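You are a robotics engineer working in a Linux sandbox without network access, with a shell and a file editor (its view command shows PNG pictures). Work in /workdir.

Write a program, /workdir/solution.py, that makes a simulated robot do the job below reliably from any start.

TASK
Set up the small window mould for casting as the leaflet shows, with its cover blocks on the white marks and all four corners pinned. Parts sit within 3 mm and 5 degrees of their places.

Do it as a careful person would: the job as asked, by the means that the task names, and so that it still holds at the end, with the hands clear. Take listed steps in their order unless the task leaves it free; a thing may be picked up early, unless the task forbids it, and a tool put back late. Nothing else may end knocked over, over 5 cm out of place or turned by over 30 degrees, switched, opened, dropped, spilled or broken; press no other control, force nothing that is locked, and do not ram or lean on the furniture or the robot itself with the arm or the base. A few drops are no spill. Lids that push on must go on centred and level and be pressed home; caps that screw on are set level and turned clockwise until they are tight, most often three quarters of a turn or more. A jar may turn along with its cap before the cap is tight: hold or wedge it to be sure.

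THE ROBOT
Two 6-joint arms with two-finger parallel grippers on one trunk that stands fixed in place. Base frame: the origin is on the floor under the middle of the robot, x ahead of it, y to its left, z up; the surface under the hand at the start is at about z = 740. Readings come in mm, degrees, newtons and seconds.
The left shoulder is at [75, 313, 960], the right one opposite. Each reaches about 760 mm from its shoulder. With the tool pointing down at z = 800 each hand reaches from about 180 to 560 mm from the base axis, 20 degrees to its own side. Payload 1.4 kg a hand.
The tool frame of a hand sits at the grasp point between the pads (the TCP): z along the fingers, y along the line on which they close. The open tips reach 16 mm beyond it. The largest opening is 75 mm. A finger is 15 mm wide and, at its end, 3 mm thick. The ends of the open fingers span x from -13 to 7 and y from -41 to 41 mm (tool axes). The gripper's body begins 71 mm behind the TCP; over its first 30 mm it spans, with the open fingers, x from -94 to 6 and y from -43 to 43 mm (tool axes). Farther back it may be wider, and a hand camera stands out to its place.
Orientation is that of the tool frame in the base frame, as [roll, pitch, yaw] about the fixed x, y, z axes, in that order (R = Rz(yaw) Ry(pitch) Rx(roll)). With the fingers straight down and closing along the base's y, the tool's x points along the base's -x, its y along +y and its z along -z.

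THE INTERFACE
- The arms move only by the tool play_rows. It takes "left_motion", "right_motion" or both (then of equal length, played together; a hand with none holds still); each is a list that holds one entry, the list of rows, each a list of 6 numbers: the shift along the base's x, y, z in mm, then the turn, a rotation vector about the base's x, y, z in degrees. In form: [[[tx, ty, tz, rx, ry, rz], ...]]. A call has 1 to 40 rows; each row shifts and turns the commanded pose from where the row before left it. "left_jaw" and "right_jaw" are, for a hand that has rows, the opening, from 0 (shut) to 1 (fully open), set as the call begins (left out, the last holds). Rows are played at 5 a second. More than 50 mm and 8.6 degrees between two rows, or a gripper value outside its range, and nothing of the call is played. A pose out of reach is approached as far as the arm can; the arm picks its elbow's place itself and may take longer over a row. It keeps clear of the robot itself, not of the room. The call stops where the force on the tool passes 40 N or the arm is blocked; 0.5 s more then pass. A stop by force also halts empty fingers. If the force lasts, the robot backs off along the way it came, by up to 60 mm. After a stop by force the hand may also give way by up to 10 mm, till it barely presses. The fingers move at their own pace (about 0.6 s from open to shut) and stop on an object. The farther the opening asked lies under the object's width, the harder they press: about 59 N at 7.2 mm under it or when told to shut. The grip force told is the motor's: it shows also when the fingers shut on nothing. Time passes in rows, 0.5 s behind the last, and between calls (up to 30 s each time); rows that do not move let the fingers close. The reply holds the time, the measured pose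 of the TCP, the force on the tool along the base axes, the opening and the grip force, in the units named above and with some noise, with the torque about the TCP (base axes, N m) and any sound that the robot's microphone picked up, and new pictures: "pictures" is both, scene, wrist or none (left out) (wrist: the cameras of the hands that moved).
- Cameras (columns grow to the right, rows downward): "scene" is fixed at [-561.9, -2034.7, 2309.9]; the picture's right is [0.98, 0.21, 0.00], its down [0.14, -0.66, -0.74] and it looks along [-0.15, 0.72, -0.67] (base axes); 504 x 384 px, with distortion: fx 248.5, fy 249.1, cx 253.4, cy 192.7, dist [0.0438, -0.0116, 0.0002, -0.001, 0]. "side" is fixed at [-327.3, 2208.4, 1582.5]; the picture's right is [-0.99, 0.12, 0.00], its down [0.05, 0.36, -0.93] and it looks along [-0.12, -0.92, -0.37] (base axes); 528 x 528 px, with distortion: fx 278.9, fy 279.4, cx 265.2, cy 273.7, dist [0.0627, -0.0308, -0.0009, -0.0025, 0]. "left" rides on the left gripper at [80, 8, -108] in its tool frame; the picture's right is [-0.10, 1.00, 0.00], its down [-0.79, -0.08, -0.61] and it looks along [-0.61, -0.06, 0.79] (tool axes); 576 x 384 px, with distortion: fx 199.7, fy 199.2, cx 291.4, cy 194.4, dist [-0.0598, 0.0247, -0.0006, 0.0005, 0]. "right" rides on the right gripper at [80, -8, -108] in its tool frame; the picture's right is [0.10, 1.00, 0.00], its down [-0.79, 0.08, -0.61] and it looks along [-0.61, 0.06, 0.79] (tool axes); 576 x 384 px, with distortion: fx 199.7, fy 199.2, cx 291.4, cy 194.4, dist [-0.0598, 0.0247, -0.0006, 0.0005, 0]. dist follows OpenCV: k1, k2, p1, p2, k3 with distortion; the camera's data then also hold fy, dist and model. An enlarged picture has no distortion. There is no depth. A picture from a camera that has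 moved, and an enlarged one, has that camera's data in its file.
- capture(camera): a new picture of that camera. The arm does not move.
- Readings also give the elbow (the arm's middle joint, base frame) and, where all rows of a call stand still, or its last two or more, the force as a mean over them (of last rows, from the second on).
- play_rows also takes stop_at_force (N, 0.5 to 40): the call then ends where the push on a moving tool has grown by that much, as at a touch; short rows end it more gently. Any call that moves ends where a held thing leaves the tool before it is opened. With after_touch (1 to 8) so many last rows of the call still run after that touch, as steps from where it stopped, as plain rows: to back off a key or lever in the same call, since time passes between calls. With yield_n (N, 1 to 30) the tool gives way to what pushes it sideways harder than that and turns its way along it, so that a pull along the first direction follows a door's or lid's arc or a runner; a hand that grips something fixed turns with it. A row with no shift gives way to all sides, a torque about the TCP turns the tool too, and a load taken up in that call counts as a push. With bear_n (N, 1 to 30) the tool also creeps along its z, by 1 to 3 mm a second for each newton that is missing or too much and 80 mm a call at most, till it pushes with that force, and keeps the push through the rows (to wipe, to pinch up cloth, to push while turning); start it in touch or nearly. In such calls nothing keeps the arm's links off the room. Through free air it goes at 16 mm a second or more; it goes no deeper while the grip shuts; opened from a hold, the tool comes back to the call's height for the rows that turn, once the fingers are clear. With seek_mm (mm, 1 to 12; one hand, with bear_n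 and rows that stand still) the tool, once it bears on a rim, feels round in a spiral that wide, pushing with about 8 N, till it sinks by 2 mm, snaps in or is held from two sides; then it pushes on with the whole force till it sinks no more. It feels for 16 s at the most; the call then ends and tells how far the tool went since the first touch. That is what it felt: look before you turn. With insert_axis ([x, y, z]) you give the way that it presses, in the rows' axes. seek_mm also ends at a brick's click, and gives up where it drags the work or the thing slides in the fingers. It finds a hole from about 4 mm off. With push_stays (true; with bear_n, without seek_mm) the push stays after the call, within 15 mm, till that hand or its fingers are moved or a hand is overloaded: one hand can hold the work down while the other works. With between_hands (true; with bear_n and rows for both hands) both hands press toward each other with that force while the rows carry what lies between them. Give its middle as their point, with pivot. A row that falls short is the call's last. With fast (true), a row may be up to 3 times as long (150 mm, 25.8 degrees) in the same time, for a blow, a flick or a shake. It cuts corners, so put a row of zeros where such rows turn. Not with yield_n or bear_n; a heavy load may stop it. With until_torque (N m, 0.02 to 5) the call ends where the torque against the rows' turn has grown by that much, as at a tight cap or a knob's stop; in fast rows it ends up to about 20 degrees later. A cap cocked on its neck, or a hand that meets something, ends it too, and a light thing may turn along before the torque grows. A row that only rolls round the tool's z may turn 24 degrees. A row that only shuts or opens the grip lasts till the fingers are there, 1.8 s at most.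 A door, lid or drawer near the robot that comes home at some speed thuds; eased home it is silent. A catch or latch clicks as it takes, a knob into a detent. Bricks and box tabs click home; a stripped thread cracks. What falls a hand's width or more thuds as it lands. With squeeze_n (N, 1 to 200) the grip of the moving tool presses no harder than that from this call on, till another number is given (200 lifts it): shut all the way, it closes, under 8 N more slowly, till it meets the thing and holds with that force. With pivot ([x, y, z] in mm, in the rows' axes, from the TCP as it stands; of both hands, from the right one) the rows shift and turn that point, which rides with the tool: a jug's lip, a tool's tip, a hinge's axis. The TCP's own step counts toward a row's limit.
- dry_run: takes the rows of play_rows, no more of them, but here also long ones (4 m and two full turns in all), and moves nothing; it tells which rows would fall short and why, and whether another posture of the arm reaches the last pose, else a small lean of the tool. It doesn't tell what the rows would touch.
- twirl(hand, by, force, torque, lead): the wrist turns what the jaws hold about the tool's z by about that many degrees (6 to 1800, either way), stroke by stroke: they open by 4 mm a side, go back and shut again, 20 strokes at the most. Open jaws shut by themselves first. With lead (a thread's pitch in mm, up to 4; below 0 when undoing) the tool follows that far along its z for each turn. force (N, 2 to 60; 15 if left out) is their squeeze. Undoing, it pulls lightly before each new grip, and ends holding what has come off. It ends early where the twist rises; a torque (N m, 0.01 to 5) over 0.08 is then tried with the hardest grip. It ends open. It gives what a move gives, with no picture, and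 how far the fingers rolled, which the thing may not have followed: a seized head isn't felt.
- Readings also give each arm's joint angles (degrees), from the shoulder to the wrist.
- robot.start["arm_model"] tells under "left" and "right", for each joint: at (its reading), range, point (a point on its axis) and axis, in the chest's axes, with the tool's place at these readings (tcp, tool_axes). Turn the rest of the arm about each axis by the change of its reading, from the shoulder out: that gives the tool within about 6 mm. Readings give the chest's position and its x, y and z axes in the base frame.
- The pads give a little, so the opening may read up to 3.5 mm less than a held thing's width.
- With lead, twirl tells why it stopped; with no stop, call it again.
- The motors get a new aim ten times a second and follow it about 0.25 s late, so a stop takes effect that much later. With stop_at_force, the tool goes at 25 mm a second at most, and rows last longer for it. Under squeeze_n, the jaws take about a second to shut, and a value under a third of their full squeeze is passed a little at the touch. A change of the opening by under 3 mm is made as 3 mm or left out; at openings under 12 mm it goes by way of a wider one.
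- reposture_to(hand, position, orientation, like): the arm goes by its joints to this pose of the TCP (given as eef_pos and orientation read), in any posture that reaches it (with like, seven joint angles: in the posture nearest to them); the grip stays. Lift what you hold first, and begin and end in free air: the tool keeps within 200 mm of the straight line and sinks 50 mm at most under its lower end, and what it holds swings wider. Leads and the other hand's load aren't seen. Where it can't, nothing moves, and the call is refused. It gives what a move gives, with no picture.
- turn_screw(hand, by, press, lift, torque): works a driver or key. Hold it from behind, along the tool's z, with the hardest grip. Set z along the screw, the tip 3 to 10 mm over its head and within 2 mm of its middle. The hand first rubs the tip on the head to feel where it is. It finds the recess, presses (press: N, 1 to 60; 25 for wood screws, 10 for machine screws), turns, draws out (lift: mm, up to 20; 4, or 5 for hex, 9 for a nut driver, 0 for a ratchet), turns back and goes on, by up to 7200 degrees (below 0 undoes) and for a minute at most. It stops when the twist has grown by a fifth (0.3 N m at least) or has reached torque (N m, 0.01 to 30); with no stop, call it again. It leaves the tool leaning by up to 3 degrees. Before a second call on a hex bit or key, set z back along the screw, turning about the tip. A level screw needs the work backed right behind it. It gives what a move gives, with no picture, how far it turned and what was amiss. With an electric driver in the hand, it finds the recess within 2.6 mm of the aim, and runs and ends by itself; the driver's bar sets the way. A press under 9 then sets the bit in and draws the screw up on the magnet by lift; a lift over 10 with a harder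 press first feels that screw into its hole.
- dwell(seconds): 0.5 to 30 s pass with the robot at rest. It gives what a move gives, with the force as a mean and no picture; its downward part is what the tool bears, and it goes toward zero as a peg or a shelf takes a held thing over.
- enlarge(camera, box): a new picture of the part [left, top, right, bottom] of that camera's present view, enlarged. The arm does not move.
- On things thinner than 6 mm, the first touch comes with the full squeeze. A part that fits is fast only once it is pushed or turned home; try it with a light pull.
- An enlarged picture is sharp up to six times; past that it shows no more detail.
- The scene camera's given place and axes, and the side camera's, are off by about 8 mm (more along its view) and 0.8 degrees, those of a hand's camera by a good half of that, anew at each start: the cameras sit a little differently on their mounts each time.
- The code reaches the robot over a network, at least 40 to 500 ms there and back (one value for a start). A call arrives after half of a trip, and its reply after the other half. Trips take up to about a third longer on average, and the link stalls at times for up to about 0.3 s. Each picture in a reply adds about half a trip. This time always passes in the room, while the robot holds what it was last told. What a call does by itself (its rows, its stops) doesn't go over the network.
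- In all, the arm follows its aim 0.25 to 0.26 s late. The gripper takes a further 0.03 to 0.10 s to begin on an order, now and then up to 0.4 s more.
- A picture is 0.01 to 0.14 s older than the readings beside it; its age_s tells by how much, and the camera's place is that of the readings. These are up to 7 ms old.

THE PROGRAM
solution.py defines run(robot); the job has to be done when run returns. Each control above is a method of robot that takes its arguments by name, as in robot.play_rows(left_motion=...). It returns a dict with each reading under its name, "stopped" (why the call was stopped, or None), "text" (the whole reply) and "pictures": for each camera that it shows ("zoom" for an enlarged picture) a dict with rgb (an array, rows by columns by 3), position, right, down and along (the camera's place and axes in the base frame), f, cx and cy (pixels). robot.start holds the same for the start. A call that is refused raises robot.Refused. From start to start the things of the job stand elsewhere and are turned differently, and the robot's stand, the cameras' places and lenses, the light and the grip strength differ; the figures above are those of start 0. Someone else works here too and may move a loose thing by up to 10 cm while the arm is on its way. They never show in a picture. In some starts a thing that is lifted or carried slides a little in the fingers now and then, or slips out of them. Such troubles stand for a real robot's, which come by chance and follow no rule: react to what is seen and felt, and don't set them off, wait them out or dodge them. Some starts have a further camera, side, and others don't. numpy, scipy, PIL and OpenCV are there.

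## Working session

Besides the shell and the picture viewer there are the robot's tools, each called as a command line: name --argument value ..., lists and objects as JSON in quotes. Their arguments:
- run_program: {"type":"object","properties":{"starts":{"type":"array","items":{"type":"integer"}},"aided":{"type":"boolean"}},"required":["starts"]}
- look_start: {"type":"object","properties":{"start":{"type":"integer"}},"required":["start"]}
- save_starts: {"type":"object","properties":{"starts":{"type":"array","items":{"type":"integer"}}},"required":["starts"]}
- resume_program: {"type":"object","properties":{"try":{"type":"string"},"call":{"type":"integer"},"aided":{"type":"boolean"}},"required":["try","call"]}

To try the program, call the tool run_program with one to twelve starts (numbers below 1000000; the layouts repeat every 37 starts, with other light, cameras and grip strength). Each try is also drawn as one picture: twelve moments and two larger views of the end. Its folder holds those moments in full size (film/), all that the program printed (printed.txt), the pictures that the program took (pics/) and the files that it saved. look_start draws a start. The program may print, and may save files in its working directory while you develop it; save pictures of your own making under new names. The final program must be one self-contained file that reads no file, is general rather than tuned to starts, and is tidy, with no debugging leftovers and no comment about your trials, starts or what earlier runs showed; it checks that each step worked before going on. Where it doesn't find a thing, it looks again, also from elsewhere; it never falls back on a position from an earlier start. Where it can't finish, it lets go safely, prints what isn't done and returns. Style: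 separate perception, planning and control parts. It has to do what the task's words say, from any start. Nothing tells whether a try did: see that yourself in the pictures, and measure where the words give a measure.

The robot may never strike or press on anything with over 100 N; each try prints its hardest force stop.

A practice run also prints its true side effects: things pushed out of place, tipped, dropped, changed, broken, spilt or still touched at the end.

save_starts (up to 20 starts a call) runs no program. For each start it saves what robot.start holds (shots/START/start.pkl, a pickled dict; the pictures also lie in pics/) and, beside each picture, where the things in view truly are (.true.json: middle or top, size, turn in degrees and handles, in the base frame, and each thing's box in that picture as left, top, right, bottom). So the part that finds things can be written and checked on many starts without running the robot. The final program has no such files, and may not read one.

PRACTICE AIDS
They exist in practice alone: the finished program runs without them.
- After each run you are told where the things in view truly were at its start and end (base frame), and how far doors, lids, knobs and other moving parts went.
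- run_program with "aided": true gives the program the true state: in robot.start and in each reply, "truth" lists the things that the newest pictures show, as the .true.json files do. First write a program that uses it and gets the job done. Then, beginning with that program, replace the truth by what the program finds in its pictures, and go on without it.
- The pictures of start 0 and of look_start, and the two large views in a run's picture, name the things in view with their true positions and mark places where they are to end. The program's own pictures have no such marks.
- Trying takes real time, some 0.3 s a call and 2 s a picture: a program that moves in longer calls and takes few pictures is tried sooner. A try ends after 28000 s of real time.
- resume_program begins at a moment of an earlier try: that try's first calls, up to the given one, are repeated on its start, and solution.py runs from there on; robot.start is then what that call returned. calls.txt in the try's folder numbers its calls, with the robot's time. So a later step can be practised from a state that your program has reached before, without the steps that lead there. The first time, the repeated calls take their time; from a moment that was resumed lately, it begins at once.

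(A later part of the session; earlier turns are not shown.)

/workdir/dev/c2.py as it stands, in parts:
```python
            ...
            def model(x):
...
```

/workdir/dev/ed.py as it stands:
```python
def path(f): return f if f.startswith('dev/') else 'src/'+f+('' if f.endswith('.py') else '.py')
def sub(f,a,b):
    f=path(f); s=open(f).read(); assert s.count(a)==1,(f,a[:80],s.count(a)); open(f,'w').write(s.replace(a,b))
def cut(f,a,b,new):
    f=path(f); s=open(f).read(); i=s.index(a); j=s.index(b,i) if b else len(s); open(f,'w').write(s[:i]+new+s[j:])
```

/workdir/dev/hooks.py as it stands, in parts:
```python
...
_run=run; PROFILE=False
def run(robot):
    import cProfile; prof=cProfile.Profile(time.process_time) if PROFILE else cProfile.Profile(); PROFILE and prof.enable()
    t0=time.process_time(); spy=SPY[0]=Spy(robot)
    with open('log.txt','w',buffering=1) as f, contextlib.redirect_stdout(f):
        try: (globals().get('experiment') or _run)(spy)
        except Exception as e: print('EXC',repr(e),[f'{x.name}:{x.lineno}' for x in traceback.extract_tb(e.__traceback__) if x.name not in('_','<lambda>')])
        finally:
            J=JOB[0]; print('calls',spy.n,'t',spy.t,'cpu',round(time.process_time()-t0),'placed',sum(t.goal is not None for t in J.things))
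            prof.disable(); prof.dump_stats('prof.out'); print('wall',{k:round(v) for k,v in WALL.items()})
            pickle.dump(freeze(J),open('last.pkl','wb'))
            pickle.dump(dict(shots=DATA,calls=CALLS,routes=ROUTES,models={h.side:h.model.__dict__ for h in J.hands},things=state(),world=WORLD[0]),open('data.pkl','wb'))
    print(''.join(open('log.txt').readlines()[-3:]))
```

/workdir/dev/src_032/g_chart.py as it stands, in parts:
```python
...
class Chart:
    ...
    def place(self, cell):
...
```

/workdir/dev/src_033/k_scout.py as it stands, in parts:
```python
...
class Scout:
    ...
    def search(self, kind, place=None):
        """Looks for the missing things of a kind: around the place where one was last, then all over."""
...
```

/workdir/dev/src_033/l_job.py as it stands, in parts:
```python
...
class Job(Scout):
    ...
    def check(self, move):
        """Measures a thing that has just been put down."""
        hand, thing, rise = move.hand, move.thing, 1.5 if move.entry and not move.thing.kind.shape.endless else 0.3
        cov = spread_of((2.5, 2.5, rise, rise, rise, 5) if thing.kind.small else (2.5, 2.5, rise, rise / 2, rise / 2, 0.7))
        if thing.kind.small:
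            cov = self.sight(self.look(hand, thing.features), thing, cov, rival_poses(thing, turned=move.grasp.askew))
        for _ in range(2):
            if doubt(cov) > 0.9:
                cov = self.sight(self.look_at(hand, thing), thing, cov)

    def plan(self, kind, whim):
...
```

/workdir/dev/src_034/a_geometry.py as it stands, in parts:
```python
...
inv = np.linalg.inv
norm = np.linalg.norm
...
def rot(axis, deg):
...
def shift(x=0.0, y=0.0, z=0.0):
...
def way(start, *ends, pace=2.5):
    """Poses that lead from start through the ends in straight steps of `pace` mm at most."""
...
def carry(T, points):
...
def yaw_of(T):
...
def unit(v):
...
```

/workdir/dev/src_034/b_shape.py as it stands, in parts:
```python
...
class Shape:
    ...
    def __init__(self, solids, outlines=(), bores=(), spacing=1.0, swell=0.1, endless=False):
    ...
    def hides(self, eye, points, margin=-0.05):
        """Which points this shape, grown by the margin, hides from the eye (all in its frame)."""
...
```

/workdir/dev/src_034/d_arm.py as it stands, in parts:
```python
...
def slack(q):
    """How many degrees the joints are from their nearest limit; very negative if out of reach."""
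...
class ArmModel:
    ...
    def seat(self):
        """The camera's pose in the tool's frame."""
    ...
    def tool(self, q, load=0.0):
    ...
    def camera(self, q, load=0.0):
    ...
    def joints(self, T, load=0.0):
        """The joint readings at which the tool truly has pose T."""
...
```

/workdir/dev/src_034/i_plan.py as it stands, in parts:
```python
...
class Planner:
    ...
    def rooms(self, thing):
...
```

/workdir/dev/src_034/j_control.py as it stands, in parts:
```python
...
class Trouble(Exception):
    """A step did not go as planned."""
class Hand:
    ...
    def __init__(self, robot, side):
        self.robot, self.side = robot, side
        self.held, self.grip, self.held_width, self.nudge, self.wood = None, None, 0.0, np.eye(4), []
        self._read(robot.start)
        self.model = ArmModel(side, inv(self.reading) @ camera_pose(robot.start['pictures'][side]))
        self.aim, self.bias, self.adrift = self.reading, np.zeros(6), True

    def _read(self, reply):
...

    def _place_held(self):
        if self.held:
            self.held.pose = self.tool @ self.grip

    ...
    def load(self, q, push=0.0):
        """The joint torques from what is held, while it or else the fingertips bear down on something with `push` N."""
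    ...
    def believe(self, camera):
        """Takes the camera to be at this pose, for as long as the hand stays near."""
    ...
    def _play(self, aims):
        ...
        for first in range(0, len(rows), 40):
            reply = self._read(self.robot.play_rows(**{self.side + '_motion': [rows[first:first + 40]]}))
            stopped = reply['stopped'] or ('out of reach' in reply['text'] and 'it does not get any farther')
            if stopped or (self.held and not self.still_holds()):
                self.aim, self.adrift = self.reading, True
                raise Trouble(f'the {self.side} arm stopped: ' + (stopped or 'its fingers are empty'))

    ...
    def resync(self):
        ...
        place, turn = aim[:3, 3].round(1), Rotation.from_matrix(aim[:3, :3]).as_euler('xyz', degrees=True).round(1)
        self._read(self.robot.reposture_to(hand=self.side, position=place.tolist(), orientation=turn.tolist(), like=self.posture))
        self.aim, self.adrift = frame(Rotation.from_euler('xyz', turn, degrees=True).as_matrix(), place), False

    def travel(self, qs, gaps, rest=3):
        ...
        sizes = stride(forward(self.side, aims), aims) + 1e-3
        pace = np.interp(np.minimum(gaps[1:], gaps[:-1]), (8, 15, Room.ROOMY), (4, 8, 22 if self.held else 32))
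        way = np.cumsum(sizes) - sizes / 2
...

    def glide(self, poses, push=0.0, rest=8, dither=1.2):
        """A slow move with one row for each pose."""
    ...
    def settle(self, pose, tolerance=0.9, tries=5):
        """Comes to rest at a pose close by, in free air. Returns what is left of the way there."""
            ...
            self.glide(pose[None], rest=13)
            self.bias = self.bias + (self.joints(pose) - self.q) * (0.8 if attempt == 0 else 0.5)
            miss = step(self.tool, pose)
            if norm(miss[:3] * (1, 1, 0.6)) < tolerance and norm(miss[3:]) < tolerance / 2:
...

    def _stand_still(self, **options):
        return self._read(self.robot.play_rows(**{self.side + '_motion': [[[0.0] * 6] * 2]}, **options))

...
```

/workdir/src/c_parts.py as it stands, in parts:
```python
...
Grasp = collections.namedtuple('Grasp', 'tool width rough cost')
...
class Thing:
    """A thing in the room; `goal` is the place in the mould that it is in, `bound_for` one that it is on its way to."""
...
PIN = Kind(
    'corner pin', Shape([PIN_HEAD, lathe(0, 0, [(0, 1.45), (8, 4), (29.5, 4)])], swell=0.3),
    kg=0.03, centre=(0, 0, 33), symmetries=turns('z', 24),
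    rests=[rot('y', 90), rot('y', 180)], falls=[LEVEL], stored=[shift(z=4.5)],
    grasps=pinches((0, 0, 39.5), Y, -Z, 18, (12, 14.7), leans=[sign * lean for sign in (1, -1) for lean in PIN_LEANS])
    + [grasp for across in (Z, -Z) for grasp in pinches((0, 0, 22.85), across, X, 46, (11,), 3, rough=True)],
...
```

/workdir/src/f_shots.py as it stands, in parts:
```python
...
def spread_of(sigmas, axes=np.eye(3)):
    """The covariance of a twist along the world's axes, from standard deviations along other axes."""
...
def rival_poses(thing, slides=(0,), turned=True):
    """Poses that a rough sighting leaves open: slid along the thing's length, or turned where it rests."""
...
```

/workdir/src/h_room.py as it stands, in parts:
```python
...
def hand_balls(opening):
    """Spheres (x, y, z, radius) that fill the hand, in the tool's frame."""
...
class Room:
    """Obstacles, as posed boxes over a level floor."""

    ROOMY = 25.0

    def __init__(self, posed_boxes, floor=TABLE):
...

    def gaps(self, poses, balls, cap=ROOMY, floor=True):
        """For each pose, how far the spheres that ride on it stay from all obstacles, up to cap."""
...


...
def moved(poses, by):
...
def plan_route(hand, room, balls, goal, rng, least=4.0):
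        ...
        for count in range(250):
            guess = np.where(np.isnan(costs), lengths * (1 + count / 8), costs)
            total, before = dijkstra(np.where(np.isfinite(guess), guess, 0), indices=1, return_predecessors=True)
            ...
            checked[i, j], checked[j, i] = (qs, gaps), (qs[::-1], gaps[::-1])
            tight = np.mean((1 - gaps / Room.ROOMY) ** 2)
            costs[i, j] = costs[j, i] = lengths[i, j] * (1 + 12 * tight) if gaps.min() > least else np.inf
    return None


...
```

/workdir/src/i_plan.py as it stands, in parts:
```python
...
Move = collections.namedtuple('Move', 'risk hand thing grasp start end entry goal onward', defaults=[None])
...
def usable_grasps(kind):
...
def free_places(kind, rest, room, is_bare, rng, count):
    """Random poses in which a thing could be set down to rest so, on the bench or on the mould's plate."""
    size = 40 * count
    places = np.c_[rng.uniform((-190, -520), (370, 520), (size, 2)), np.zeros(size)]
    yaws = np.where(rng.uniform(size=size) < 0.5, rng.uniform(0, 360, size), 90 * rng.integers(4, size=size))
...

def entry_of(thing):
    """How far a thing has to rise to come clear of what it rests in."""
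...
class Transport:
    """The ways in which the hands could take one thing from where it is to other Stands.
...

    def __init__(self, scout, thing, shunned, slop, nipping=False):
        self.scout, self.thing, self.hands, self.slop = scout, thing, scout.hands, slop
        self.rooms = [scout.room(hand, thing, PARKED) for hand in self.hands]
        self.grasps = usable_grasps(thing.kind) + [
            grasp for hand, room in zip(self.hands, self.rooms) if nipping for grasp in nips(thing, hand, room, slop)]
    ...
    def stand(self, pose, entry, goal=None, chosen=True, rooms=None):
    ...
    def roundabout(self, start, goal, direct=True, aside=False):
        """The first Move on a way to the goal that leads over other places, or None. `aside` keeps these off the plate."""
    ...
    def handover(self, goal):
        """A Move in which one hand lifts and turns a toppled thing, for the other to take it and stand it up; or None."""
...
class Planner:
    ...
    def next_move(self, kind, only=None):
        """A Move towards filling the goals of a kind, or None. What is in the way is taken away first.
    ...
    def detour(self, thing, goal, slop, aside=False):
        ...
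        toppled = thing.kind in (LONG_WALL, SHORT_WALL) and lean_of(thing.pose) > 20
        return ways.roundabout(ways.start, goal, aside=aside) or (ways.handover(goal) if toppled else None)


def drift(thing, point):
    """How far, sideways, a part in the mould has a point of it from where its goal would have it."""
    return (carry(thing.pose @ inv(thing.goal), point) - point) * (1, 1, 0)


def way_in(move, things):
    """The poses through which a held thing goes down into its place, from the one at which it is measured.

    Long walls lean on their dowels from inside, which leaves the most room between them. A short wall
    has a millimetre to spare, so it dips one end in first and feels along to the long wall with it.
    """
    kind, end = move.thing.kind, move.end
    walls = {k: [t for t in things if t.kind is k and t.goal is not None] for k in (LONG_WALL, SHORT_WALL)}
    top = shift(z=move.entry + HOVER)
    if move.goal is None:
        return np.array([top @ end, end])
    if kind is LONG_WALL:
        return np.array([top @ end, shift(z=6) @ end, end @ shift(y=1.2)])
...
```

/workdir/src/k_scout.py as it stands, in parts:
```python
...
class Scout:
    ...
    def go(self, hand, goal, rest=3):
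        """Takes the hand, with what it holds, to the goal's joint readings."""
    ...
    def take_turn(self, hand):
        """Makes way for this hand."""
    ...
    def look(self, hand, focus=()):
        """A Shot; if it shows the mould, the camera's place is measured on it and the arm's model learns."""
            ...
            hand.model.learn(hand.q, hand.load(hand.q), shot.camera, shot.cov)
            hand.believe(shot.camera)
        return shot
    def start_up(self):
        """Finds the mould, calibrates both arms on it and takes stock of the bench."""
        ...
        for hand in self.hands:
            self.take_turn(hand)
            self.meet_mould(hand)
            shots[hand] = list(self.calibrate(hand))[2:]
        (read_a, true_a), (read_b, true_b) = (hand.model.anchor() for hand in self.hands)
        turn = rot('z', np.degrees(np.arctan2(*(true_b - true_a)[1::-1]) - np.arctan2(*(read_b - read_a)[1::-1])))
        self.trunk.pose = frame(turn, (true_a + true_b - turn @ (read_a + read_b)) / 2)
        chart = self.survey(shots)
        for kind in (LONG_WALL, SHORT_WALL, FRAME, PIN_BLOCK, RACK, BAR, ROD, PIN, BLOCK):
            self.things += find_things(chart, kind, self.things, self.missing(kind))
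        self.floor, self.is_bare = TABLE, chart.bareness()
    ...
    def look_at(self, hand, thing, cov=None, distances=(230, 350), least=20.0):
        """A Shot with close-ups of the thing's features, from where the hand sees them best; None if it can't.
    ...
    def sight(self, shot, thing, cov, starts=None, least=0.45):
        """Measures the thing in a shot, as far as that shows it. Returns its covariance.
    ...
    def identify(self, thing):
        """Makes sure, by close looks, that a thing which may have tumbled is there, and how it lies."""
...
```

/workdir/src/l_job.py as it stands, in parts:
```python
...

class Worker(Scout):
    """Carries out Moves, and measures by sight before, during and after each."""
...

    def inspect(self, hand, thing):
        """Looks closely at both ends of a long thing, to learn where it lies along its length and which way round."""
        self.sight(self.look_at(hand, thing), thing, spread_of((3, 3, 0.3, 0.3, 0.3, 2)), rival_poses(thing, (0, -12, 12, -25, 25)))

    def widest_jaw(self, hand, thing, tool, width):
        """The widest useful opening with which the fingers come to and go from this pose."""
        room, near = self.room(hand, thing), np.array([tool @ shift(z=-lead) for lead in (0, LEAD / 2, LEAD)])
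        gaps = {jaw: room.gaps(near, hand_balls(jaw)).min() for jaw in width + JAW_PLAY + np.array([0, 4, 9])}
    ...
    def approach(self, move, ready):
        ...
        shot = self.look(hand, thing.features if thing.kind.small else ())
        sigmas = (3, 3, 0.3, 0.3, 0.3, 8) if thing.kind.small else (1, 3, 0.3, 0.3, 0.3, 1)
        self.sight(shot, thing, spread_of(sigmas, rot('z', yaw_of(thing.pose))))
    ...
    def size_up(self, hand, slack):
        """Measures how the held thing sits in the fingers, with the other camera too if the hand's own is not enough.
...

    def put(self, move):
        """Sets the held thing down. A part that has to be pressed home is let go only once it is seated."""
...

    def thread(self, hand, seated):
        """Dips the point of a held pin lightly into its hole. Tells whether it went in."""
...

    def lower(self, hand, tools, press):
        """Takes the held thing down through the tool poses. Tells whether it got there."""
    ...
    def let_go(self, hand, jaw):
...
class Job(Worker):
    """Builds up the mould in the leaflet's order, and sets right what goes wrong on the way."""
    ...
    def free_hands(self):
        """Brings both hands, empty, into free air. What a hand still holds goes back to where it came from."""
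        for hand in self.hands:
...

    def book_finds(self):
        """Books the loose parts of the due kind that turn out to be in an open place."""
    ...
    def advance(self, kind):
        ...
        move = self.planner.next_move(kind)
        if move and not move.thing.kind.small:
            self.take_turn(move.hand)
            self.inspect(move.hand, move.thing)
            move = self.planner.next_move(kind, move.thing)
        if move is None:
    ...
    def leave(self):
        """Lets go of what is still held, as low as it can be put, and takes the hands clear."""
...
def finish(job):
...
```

View /workdir/pics/mont.png

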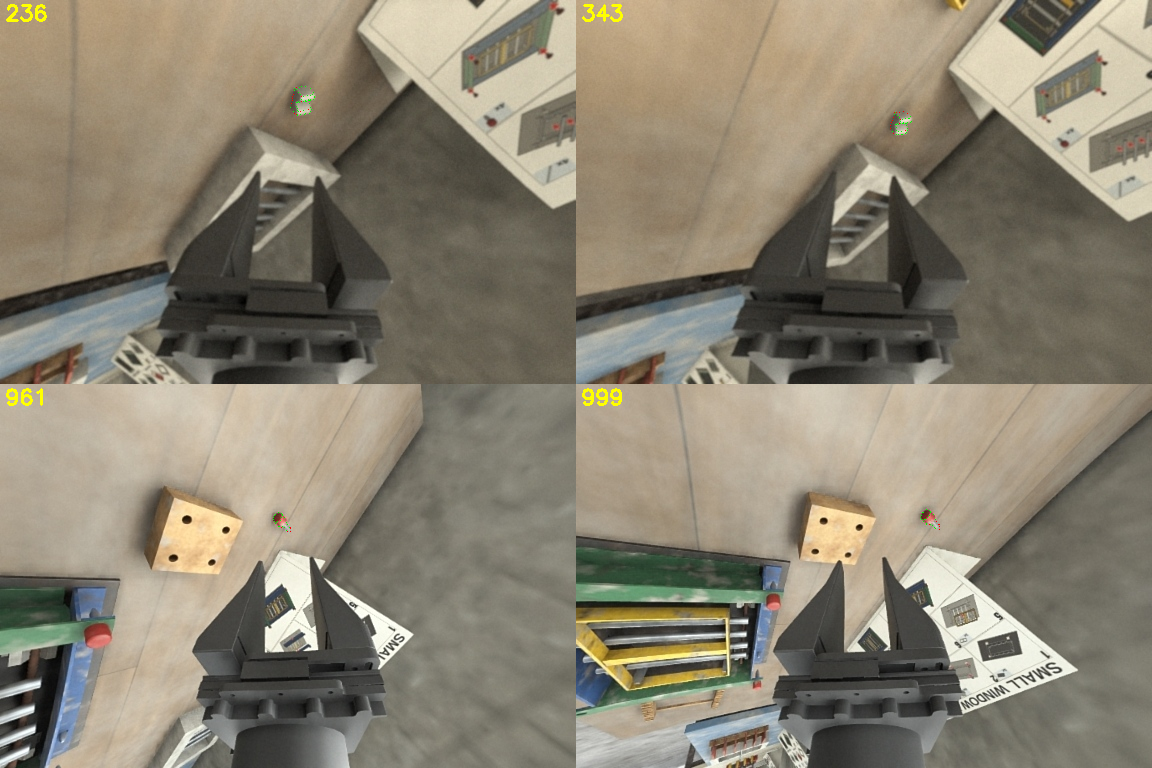

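```bash
cd /workdir; cat > dev/q2.py <<'EOF'
import json,glob,numpy as np,pickle,re,sys
sys.path.insert(0,'dev')
from lib import *
fs={}
for f in sorted(glob.glob('runs/0[123]*_start*/data.pkl')): fs.setdefault(int(re.search(r'start(\d+)',f)[1]),[]).append(f)
for s in range(37):
    seen={}
    for f in glob.glob(f'shots/{s}/pics/*.true.json'):
        for t in json.load(open(f))['things']: seen[(t['name'],tuple(t['centre']))]=t
    for f in fs.get(s,[])[::-1]:
        if {'mould pallet','leaflet','cast ventilator'}<={k[0] for k in seen}: break
        try: D=pickle.load(open(f,'rb'))
        except Exception: continue
        for d in (D['shots'] if isinstance(D,dict) else D):
            for t in d.get('truth') or []:
                if t['name'] in('mould pallet','leaflet','cast ventilator'): seen[(t['name'],0)]=t
    T=list(seen.values()); m=[t for t in T if t['name']=='mould pallet']
    m=np.array(m[0]['centre'][:2]) if m else np.zeros(2); out=f'{s} m{m.astype(int).tolist()}'; done=set()
    for t in T:
        c=np.array(t['centre']); r=min(np.hypot(*(c[:2]-(60,sy))) for sy in (300,-300))
        if t['name'] in('cast ventilator','leaflet') and t['name'] not in done: done.add(t['name']); out+=f" {t['name'][:4]}{(c[:2]-m).astype(int).tolist()}y{t['yaw']:.0f}"+(str(t['size']) if s==5 else '')
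        if t['name'] in('cover block','corner pin') and r>672: out+=f" | {t['name'].split()[1]} {r:.0f}@{(c[:2]-m).astype(int).tolist()}"
    if len(out)>14: print(out)
EOF
python dev/q2.py
```

```text
0 m[330, 150] leaf[489, 44]y-89 cast[450, -450]y-94Traceback (most recent call last):
  File "/workdir/dev/q2.py", line 15, in <module>
    for t in d.get('truth') or []:
             ^^^^^
AttributeError: 'tuple' object has no attribute 'get'
```

```bash
cd /workdir; sed -i "s/for t in d.get('truth') or \[\]:/for t in (d.get('truth') if isinstance(d,dict) else None) or []:/" dev/q2.py; python dev/q2.py | sed 's/  */ /g'
```

```text
0 m[330, 150] leaf[489, 44]y-89 cast[450, -450]y-94Traceback (most recent call last):
  File "/workdir/dev/q2.py", line 16, in <module>
    if t['name'] in('mould pallet','leaflet','cast ventilator'): seen[(t['name'],0)]=t
       ~^^^^^^^^
TypeError: list indices must be integers or slices, not str
```

```bash
cd /workdir; sed -i "s/if t\['name'\] in('mould pallet','leaflet','cast ventilator'): seen/if isinstance(t,dict) and t['name'] in('mould pallet','leaflet','cast ventilator'): seen/" dev/q2.py; python dev/q2.py | sed 's/  */ /g'
```

```text
0 m[330, 150] leaf[489, 44]y-89 cast[450, -450]y-94
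4 m[430, 100] cast[450, -450]y-94 leaf[477, -1]y-91
5 m[380, 100] | block 733@[393, -232] cast[450, -450]y-94[300.0, 225.0, 50.0] leaf[490, 74]y-89[420.0, 193.0, 265.0]
6 m[330, 0] cast[450, -450]y-94
7 m[330, 100] cast[450, -450]y-94 leaf[493, 126]y-89
9 m[380, 0] cast[450, -450]y-94 leaf[483, 18]y-93
11 m[380, 100] | block 694@[346, -204] cast[450, -450]y-94 leaf[481, -46]y-91
12 m[330, -50] cast[450, -450]y-94 leaf[486, -43]y-87
14 m[330, 0] cast[450, -450]y-94
15 m[430, 100] | block 707@[316, -229] | pin 718@[342, 296]
16 m[0, 0] | pin 749@[808, 257] | pin 677@[737, 285]
17 m[380, 100] cast[450, -450]y-94
18 m[330, 50] cast[450, -450]y-94 leaf[482, 4]y-89
21 m[330, 150] cast[450, -450]y-94 leaf[486, -50]y-92
22 m[330, -50] leaf[474, 13]y-90 cast[450, -450]y-94
23 m[330, 150] cast[450, -450]y-94 leaf[476, 61]y-95
24 m[0, 0] | block 678@[721, -147]
25 m[0, 0] | pin 673@[731, 347]
26 m[330, 0] cast[450, -450]y-94
```

```bash
cd /workdir; cp -r src dev/src_035; cat > dev/ee.py <<'EOF'
from ed import *
# routes keep more room
sub('h_room',"    ROOMY = 25.0\n","    ROOMY = 34.0\n")
sub('h_room',"""            tight = np.mean((1 - gaps / Room.ROOMY) ** 2)
            costs[i, j] = costs[j, i] = lengths[i, j] * (1 + 12 * tight) if gaps.min() > least else np.inf
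""","""            tight = np.mean(10 * (1 - gaps / Room.ROOMY) ** 2 + 70 * np.exp(-np.maximum(gaps, 0) / 5))
            costs[i, j] = costs[j, i] = lengths[i, j] * (1 + tight) if gaps.min() > least else np.inf
""")
sub('h_room',"lengths * (1 + count / 8)","lengths * (1 + count / 10 + (count / 50) ** 3)")
sub('j_control',"(8, 15, Room.ROOMY)","(8, 15, 25)")
# bias cannot wind up
sub('j_control',"self.aim, self.adrift = self.reading, True\n                raise","self.aim, self.bias, self.adrift = self.reading, np.zeros(6), True\n                raise")
sub('j_control',"            self.bias = self.bias + (self.joints(pose) - self.q) * (0.8 if attempt == 0 else 0.5)\n",
"            self.bias = np.clip(self.bias + (self.joints(pose) - self.q) * (0.8 if attempt == 0 else 0.5), -1.5, 1.5)\n")
# planner
sub('i_plan',"places = np.c_[rng.uniform((-190, -520), (370, 520), (size, 2)), np.zeros(size)]","places = np.c_[rng.uniform((-130 if kind.small else -190, -520), (370, 520), (size, 2)), np.zeros(size)]")
sub('i_plan',"""    def __init__(self, scout, thing, shunned, slop, nipping=False):""","""    def __init__(self, scout, thing, shunned=(), slop=0, nipping=False, grasps=None):""")
sub('i_plan',"self.grasps = usable_grasps(thing.kind) + [","self.grasps = grasps or usable_grasps(thing.kind) + [")
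sub('i_plan',"""        return ways.roundabout(ways.start, goal, aside=aside) or (ways.handover(goal) if toppled else None)
""","""        return ways.roundabout(ways.start, goal, aside=aside) or (ways.handover(goal) if toppled else None)

    def retreat(self, hand, width, origin):
        \"\"\"A Move that rids the hand of what it holds, best at the pose `origin` if that is given; or None.\"\"\"
        scout, thing, kind = self.scout, hand.held, hand.held.kind
        ways = Transport(scout, thing, grasps=[Grasp(inv(hand.grip), width, True, 0)])
        spots = [] if origin is None else [(-3, origin, entry_of(Thing(kind, origin)))]
        for rest in kind.lies:
            spots += [(0, pose, 0.0) for pose in free_places(kind, rest, ways.rooms[0], scout.is_bare, scout.rng, 150)]
        h, moves = scout.hands.index(hand), []
        chosen = (np.arange(2) == h)[:, None]
        hopes = [toll + ways.stand(pose, entry, None, chosen, (None, None)).risks.min() + norm(pose[:3, 3] - thing.centre) / 300
                 for toll, pose, entry in spots]
        for i in np.argsort(hopes)[:30]:
            toll, pose, entry = spots[i]
            end = ways.stand(pose, entry, None, chosen)
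            pose = pose @ kind.symmetries[end.symmetry[h, 0]]
            moves.append(Move(hopes[i] + end.risks.min(), hand, thing, ways.grasps[0], thing.pose, pose, entry, None))
        return min((move for move in moves if np.isfinite(move.risk)), key=lambda move: move.risk, default=None)
""")
sub('i_plan',"            toll, pose, entry = spots[i]\n","            _, pose, entry = spots[i]\n")
# worker
cut('l_job',"    def inspect(self, hand, thing):","    def widest_jaw",'''    def inspect(self, hand, thing):
        """Looks closely at a thing; at both ends of a long one, to learn where it lies along its length and which way round."""
        self.take_turn(hand)
        cov = spread_of((3, 3, 0.3, 0.3, 0.3, 6 if thing.kind.small else 2))
        self.sight(self.look_at(hand, thing), thing, cov, None if thing.kind.small else rival_poses(thing, (0, -12, 12, -25, 25)))

''')
cut('l_job',"        sigmas = (3, 3, 0.3, 0.3, 0.3, 8) if thing.kind.small","        hand.believe(shot.camera)",'''        if thing.kind.small:
            cov = spread_of((0.8 if is_slanting(ready) else 3, 3, 0.3, 0.3, 0.3, 8), turn_towards(thing.centre - shot.camera[:3, 3]))
        else:
            cov = spread_of((1, 3, 0.3, 0.3, 0.3, 1), rot('z', yaw_of(thing.pose)))
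        self.sight(shot, thing, cov)
''')
sub('l_job','''class Worker(Scout):''','''def is_slanting(tool):
    """Whether the hand's camera looks so flatly along the bench that it can't tell how far away a thing is."""
    return tool[2, 2] * 0.8 - tool[2, 0] * 0.6 > -0.4


def turn_towards(direction):
    return rot('z', np.degrees(np.arctan2(direction[1], direction[0])))


class Worker(Scout):''')
cut('l_job',"    def put(self, move):","    def thread(self",'''    def arrive(self, hand, pose):
        self.go(hand, hand.joints(pose))
        if norm(hand.settle(pose, tolerance=1.5, tries=2)[:3]) > 16:
            hand.adrift = True
            raise Trouble(f'something holds up the {hand.side} hand')

    def lookout(self, hand, hover):
        """A tool pose, if possible `hover` itself, from which nothing hides a small held thing from the hand's camera."""
        back, kind = -hover[:3, 2], hand.held.kind
        poses = np.array([hover] + [moved(hover, unit(heading) * length) for length in (20, 40, 65) for heading in (Z, Z + back, back)])
        free = (slack(hand.joints(poses)) > 3) & (self.room(hand).gaps(poses, self.balls(hand)) > 8)
        for pose in [hover, *poses[free]] if kind.small else ():
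            eye, points = carry(pose, hand.model.seat[:3, 3]), carry(pose @ hand.grip, kind.outline)
            if not any(t.kind.shape.hides(carry(inv(t.pose), eye), carry(inv(t.pose), points), 3).any()
                       for t in self.things if t is not hand.held):
                return pose
        return hover

    def tools_for(self, hand, poses):
        """The tool poses that take the held thing through these poses, ending higher if the fingers would touch down first."""
        tools, room, balls = poses @ inv(hand.grip), self.room(hand), hand_balls(hand.opening)
        for rise in np.arange(0, 15 if hand.held.kind is PIN else 5):
            ends = np.array([tools[0], shift(z=rise) @ tools[-1]])
            if room.gaps(ends, balls).min() > -0.5 and slack(hand.joints(ends)).min() > 0.5:
                return np.array([*tools[:-1], ends[1]])
        raise Trouble(f'a {hand.held.kind.name} has slid too far in the fingers')

    def put(self, move):
        """Sets the held thing down. A part that has to be pressed home is let go only once it is seated."""
        hand, thing, kind = move.hand, move.thing, move.thing.kind
        poses, press = way_in(move, self.things), kind.press if move.goal is not None else min(kind.press, 1)
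        for attempt in range(4):
            hover = lookout = poses[0] @ inv(hand.grip)
            if move.goal is not None:
                lookout = self.lookout(hand, hover)
                self.arrive(hand, lookout)
                self.size_up(hand, 1 + 0.6 * attempt)
            tools = poses @ inv(hand.grip) if move.goal is None else self.tools_for(hand, poses)
            if move.goal is None or lookout is not hover:
                self.arrive(hand, tools[0])
                self.look(hand)
            hand.settle(tools[0], tries=3)
            seated = self.thread(hand, tools[-1], poses[-1]) if kind is PIN and move.goal is not None else self.lower(hand, tools, press)
            if seated or move.goal is None or (attempt and not press):
                break
            hand.glide(way(hand.tool, tools[0]), rest=4)
        else:
            raise Trouble(f'a {kind.name} does not go into its place')
        thing.pose = poses[-1]
        self.let_go(hand, self.widest_jaw(hand, thing, tools[-1], move.grasp.width))

''')
cut('l_job',"    def thread(self","    def lower(self",'''    def thread(self, hand, last, seated):
        """Dips the point of a held pin lightly into its hole and, if it went in, presses it on to the tool pose `last`.

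        Tells whether the pin is then about as deep as its pose `seated`.
        """
        above, dipped = (shift(z=PIN.entry + height) @ seated @ inv(hand.grip) for height in (5, -12))
        hand.settle(above, tolerance=0.8, tries=3)
        hand.glide(way(above, dipped, pace=1.5), rest=7)
        if hand.tool[2, 3] > dipped[2, 3] + 7:
            return False
        home = any(self.lower(hand, np.array([hand.tool, last]), press) for press in (PIN.press, 2.5 * PIN.press))
        return home or hand.tool[2, 3] < last[2, 3] + 7

''')
cut('l_job',"            self.take_turn(hand)\n            move = self.move._replace(hand=hand","    def book_finds",'''            self.take_turn(hand)
            origin, self.move = self.move.start, self.move._replace(start=None)
            move = self.planner.retreat(hand, self.move.grasp.width, origin)
            if move is None:
                raise Trouble(f'there is no place for the {hand.held.kind.name} in the {hand.side} hand')
            self.put(move)
            self.identify(move.thing)

''')
sub('l_job',"What a hand still holds goes back to where it came from.","What a hand still holds is set down, best where it came from.")
cut('l_job',"        if move and not move.thing.kind.small:","            move = self.planner.next_move(kind, move.thing)",'''        if move and (not move.thing.kind.small or is_slanting(move.start @ move.grasp.tool)):
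            self.inspect(move.hand, move.thing)
''')
cut('l_job',"def run(robot):",None,'''def run(robot):
    job = Job(robot)
    try:
        job.start_up()
    except Trouble as trouble:
        print(f'Not done: nothing is set up, as {trouble}')
        job.leave()
    else:
        finish(job)
''')
sub('j_control',"""            reply = self._read(self.robot.play_rows(**{self.side + '_motion': [rows[first:first + 40]]}))
""","""            reply = self._call('play_rows', **{self.side + '_motion': [rows[first:first + 40]]})
""")
sub('j_control',"self._read(self.robot.reposture_to(hand=self.side, position=place.tolist(), orientation=turn.tolist(), like=self.posture))","self._call('reposture_to', hand=self.side, position=place.tolist(), orientation=turn.tolist(), like=self.posture)")
sub('j_control',"return self._read(self.robot.play_rows(**{self.side + '_motion': [[[0.0] * 6] * 2]}, **options))","return self._call('play_rows', **{self.side + '_motion': [[[0.0] * 6] * 2]}, **options)")
sub('j_control',"""    def _place_held(self):""","""    def _call(self, control, **arguments):
        try:
            return self._read(getattr(self.robot, control)(**arguments))
        except self.robot.Refused as refusal:
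            self.aim, self.adrift = self.reading, True
            raise Trouble(f'the {self.side} arm refused: {refusal}') from None

    def _place_held(self):""")
EOF
PYTHONPATH=dev python dev/ee.py; cat src/a_geometry.py | sed -n 1,103p; grep -n "def hides" -A22 src/b_shape.py
```

```text
"""Sets up the small window mould: cover blocks, rods, grille bars, core frame, walls, pins.

Parts: geometry and part models, perception, the arm's model, control, planning, the job.
Units are mm and degrees; poses are 4x4 matrices.
"""
import collections
import contextlib
import functools
import itertools

import cv2
import numpy as np
from scipy import ndimage
from scipy.linalg import block_diag
from scipy.sparse.csgraph import dijkstra
from scipy.spatial import ConvexHull
from scipy.spatial.transform import Rotation

inv = np.linalg.inv
norm = np.linalg.norm
IDENTITY = np.eye(4)


# ============================================================================ geometry

def rot(axis, deg):
    c, s = np.cos(np.radians(deg)), np.sin(np.radians(deg))
    if axis == 'x':
        return np.array([[1, 0, 0], [0, c, -s], [0, s, c]])
    if axis == 'y':
        return np.array([[c, 0, s], [0, 1, 0], [-s, 0, c]])
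    return np.array([[c, -s, 0], [s, c, 0], [0, 0, 1]])


def frame(R=None, p=(0, 0, 0)):
    T = IDENTITY.copy()
    if R is not None:
        T[:3, :3] = R
    T[:3, 3] = p
    return T


def shift(x=0.0, y=0.0, z=0.0):
    return frame(p=(x, y, z))


def flat(x, y, z, yaw=0.0):
    return frame(rot('z', yaw), (x, y, z))


def rotvec(R):
    return np.degrees(Rotation.from_matrix(R).as_rotvec())


def twist(v):
    """The pose of a shift and a rotation vector."""
    return frame(cv2.Rodrigues(np.radians(np.asarray(v[3:6], float)))[0], v[:3])


def untwist(T):
    return np.concatenate([T[..., :3, 3], rotvec(T[..., :3, :3])], -1)


def step(A, B):
    """Shift and turn, along and about the base axes, that lead from pose A to pose B."""
    return np.r_[B[:3, 3] - A[:3, 3], rotvec(B[:3, :3] @ A[:3, :3].T)]


def stepped(A, v):
    return frame(twist(v)[:3, :3] @ A[:3, :3], A[:3, 3] + v[:3])


def way(start, *ends, pace=2.5):
    """Poses that lead from start through the ends in straight steps of `pace` mm at most."""
    poses = []
    for end in ends:
        v = step(start, end)
        count = int(max(norm(v[:3]), 4 * norm(v[3:])) / pace) + 1
        poses += [stepped(start, v * (i + 1) / count) for i in range(count)]
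        start = end
    return np.array(poses)


def carry(T, points):
    return np.asarray(points, float) @ T[:3, :3].T + T[:3, 3]


def yaw_of(T):
    return np.degrees(np.arctan2(T[1, 0], T[0, 0]))


def lean_of(T):
    return np.degrees(np.arccos(np.clip(T[2, 2], -1, 1)))


def wrap(deg, period=360.0):
    return (deg + period / 2) % period - period / 2


def unit(v):
    return v / np.maximum(norm(v, axis=-1, keepdims=True), 1e-9)


98:    def hides(self, eye, points, margin=-0.05):
99-        """Which points this shape, grown by the margin, hides from the eye (all in its frame)."""
100-        rays, to_middles = points - eye, self.middles - eye
101-        squares, dots = (rays ** 2).sum(1), rays @ to_middles.T
102-        along = np.minimum(np.maximum(dots / squares[:, None], 0), 1)
103-        passes = (to_middles ** 2).sum(1) + along * (along * squares[:, None] - 2 * dots) < (self.radii + 2 * max(margin, 0)) ** 2
104-        hidden = np.zeros(len(points), bool)
105-        for solid in np.flatnonzero(passes.any(0)):
106-            planes, near = self.planes[solid], passes[:, solid] & ~hidden
107-            for _, x, y, *ends, bore in (b for b in self.bores if b[0] == solid):
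108-                cuts = [eye[:2] + rays[:, :2] * (z - eye[2]) / np.minimum(rays[:, 2:], -1e-6) for z in ends]
109-                near &= np.maximum(*(norm(cut - (x, y), axis=1) for cut in cuts)) > bore - margin
110-            slope = planes[:, :3] @ rays[near].T + 1e-9
111-            cut = (margin - planes[:, :3] @ eye - planes[:, 3])[:, None] / slope
112-            enter, leave = np.where(slope < 0, cut, 0).max(0), np.where(slope > 0, cut, 1).min(0)
113-            hidden[near] = np.maximum(enter, 0) < np.minimum(leave, 1 - 0.3 / np.sqrt(squares[near]))
114-        return hidden
115-
```

```bash
cd /workdir; ls; wc -l src/*.py; ls dev; ls runs | tail -20
```

```text
dev
old
pics
runs
shots
solution.py
src
start0
   103 src/a_geometry.py
   115 src/b_shape.py
   158 src/c_parts.py
   173 src/d_arm.py
   190 src/e_edges.py
   279 src/f_shots.py
   217 src/g_chart.py
   154 src/h_room.py
   311 src/i_plan.py
   169 src/j_control.py
   258 src/k_scout.py
   373 src/l_job.py
  2500 total
a1.py
a2.py
a3.py
a4.py
a5.py
a6.py
a7.py
a8.py
a9.py
b1.py
b2.py
b3.py
b4.py
b5.py
b6.py
basefit.pkl
c1.py
c2.py
c3.py
c4.py
c5.py
c6.py
c7.py
c8.py
e1.py
e10.py
e11.py
e12.py
e13.py
e2.py
e3.py
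e4.py
e5.py
e6.py
e7.py
e8.py
e9.py
ed.py
ee.py
ex_base.py
found0.pkl
found10.pkl
found11.pkl
found12.pkl
found2.pkl
found3.pkl
found4.pkl
found5.pkl
found6.pkl
found7.pkl
found8.pkl
found9.pkl
foundbak
g1.py
g10.py
g2.py
g3.py
g4.py
g5.py
g6.py
g7.py
g8.py
g9.py
hooks.py
kin0.py
layouts.pkl
layouts.py
lib.py
m0.pkl
mk.py
mk0.py
mont.py
p1.py
p2.py
p3.py
p4.py
q1.py
q2.py
r1.py
r2.py
r3.py
res.sh
s.py
src_032
src_033
src_034
src_035
survey_base.pkl
t1.py
t2.py
tt.py
util.py
v1.py
v2.py
v3.py
v4.py
views0.pkl
x1.py
x2.py
xres.py
028_start22
028_start23
028_start26
029_start18
030_start18
031_start18
032_start0
032_start4
032_start6
032_start9
033_start12
033_start3
033_start5
033_start9
034_start5
035_start15
035_start3
035_start5
035_start9
036_start3
```

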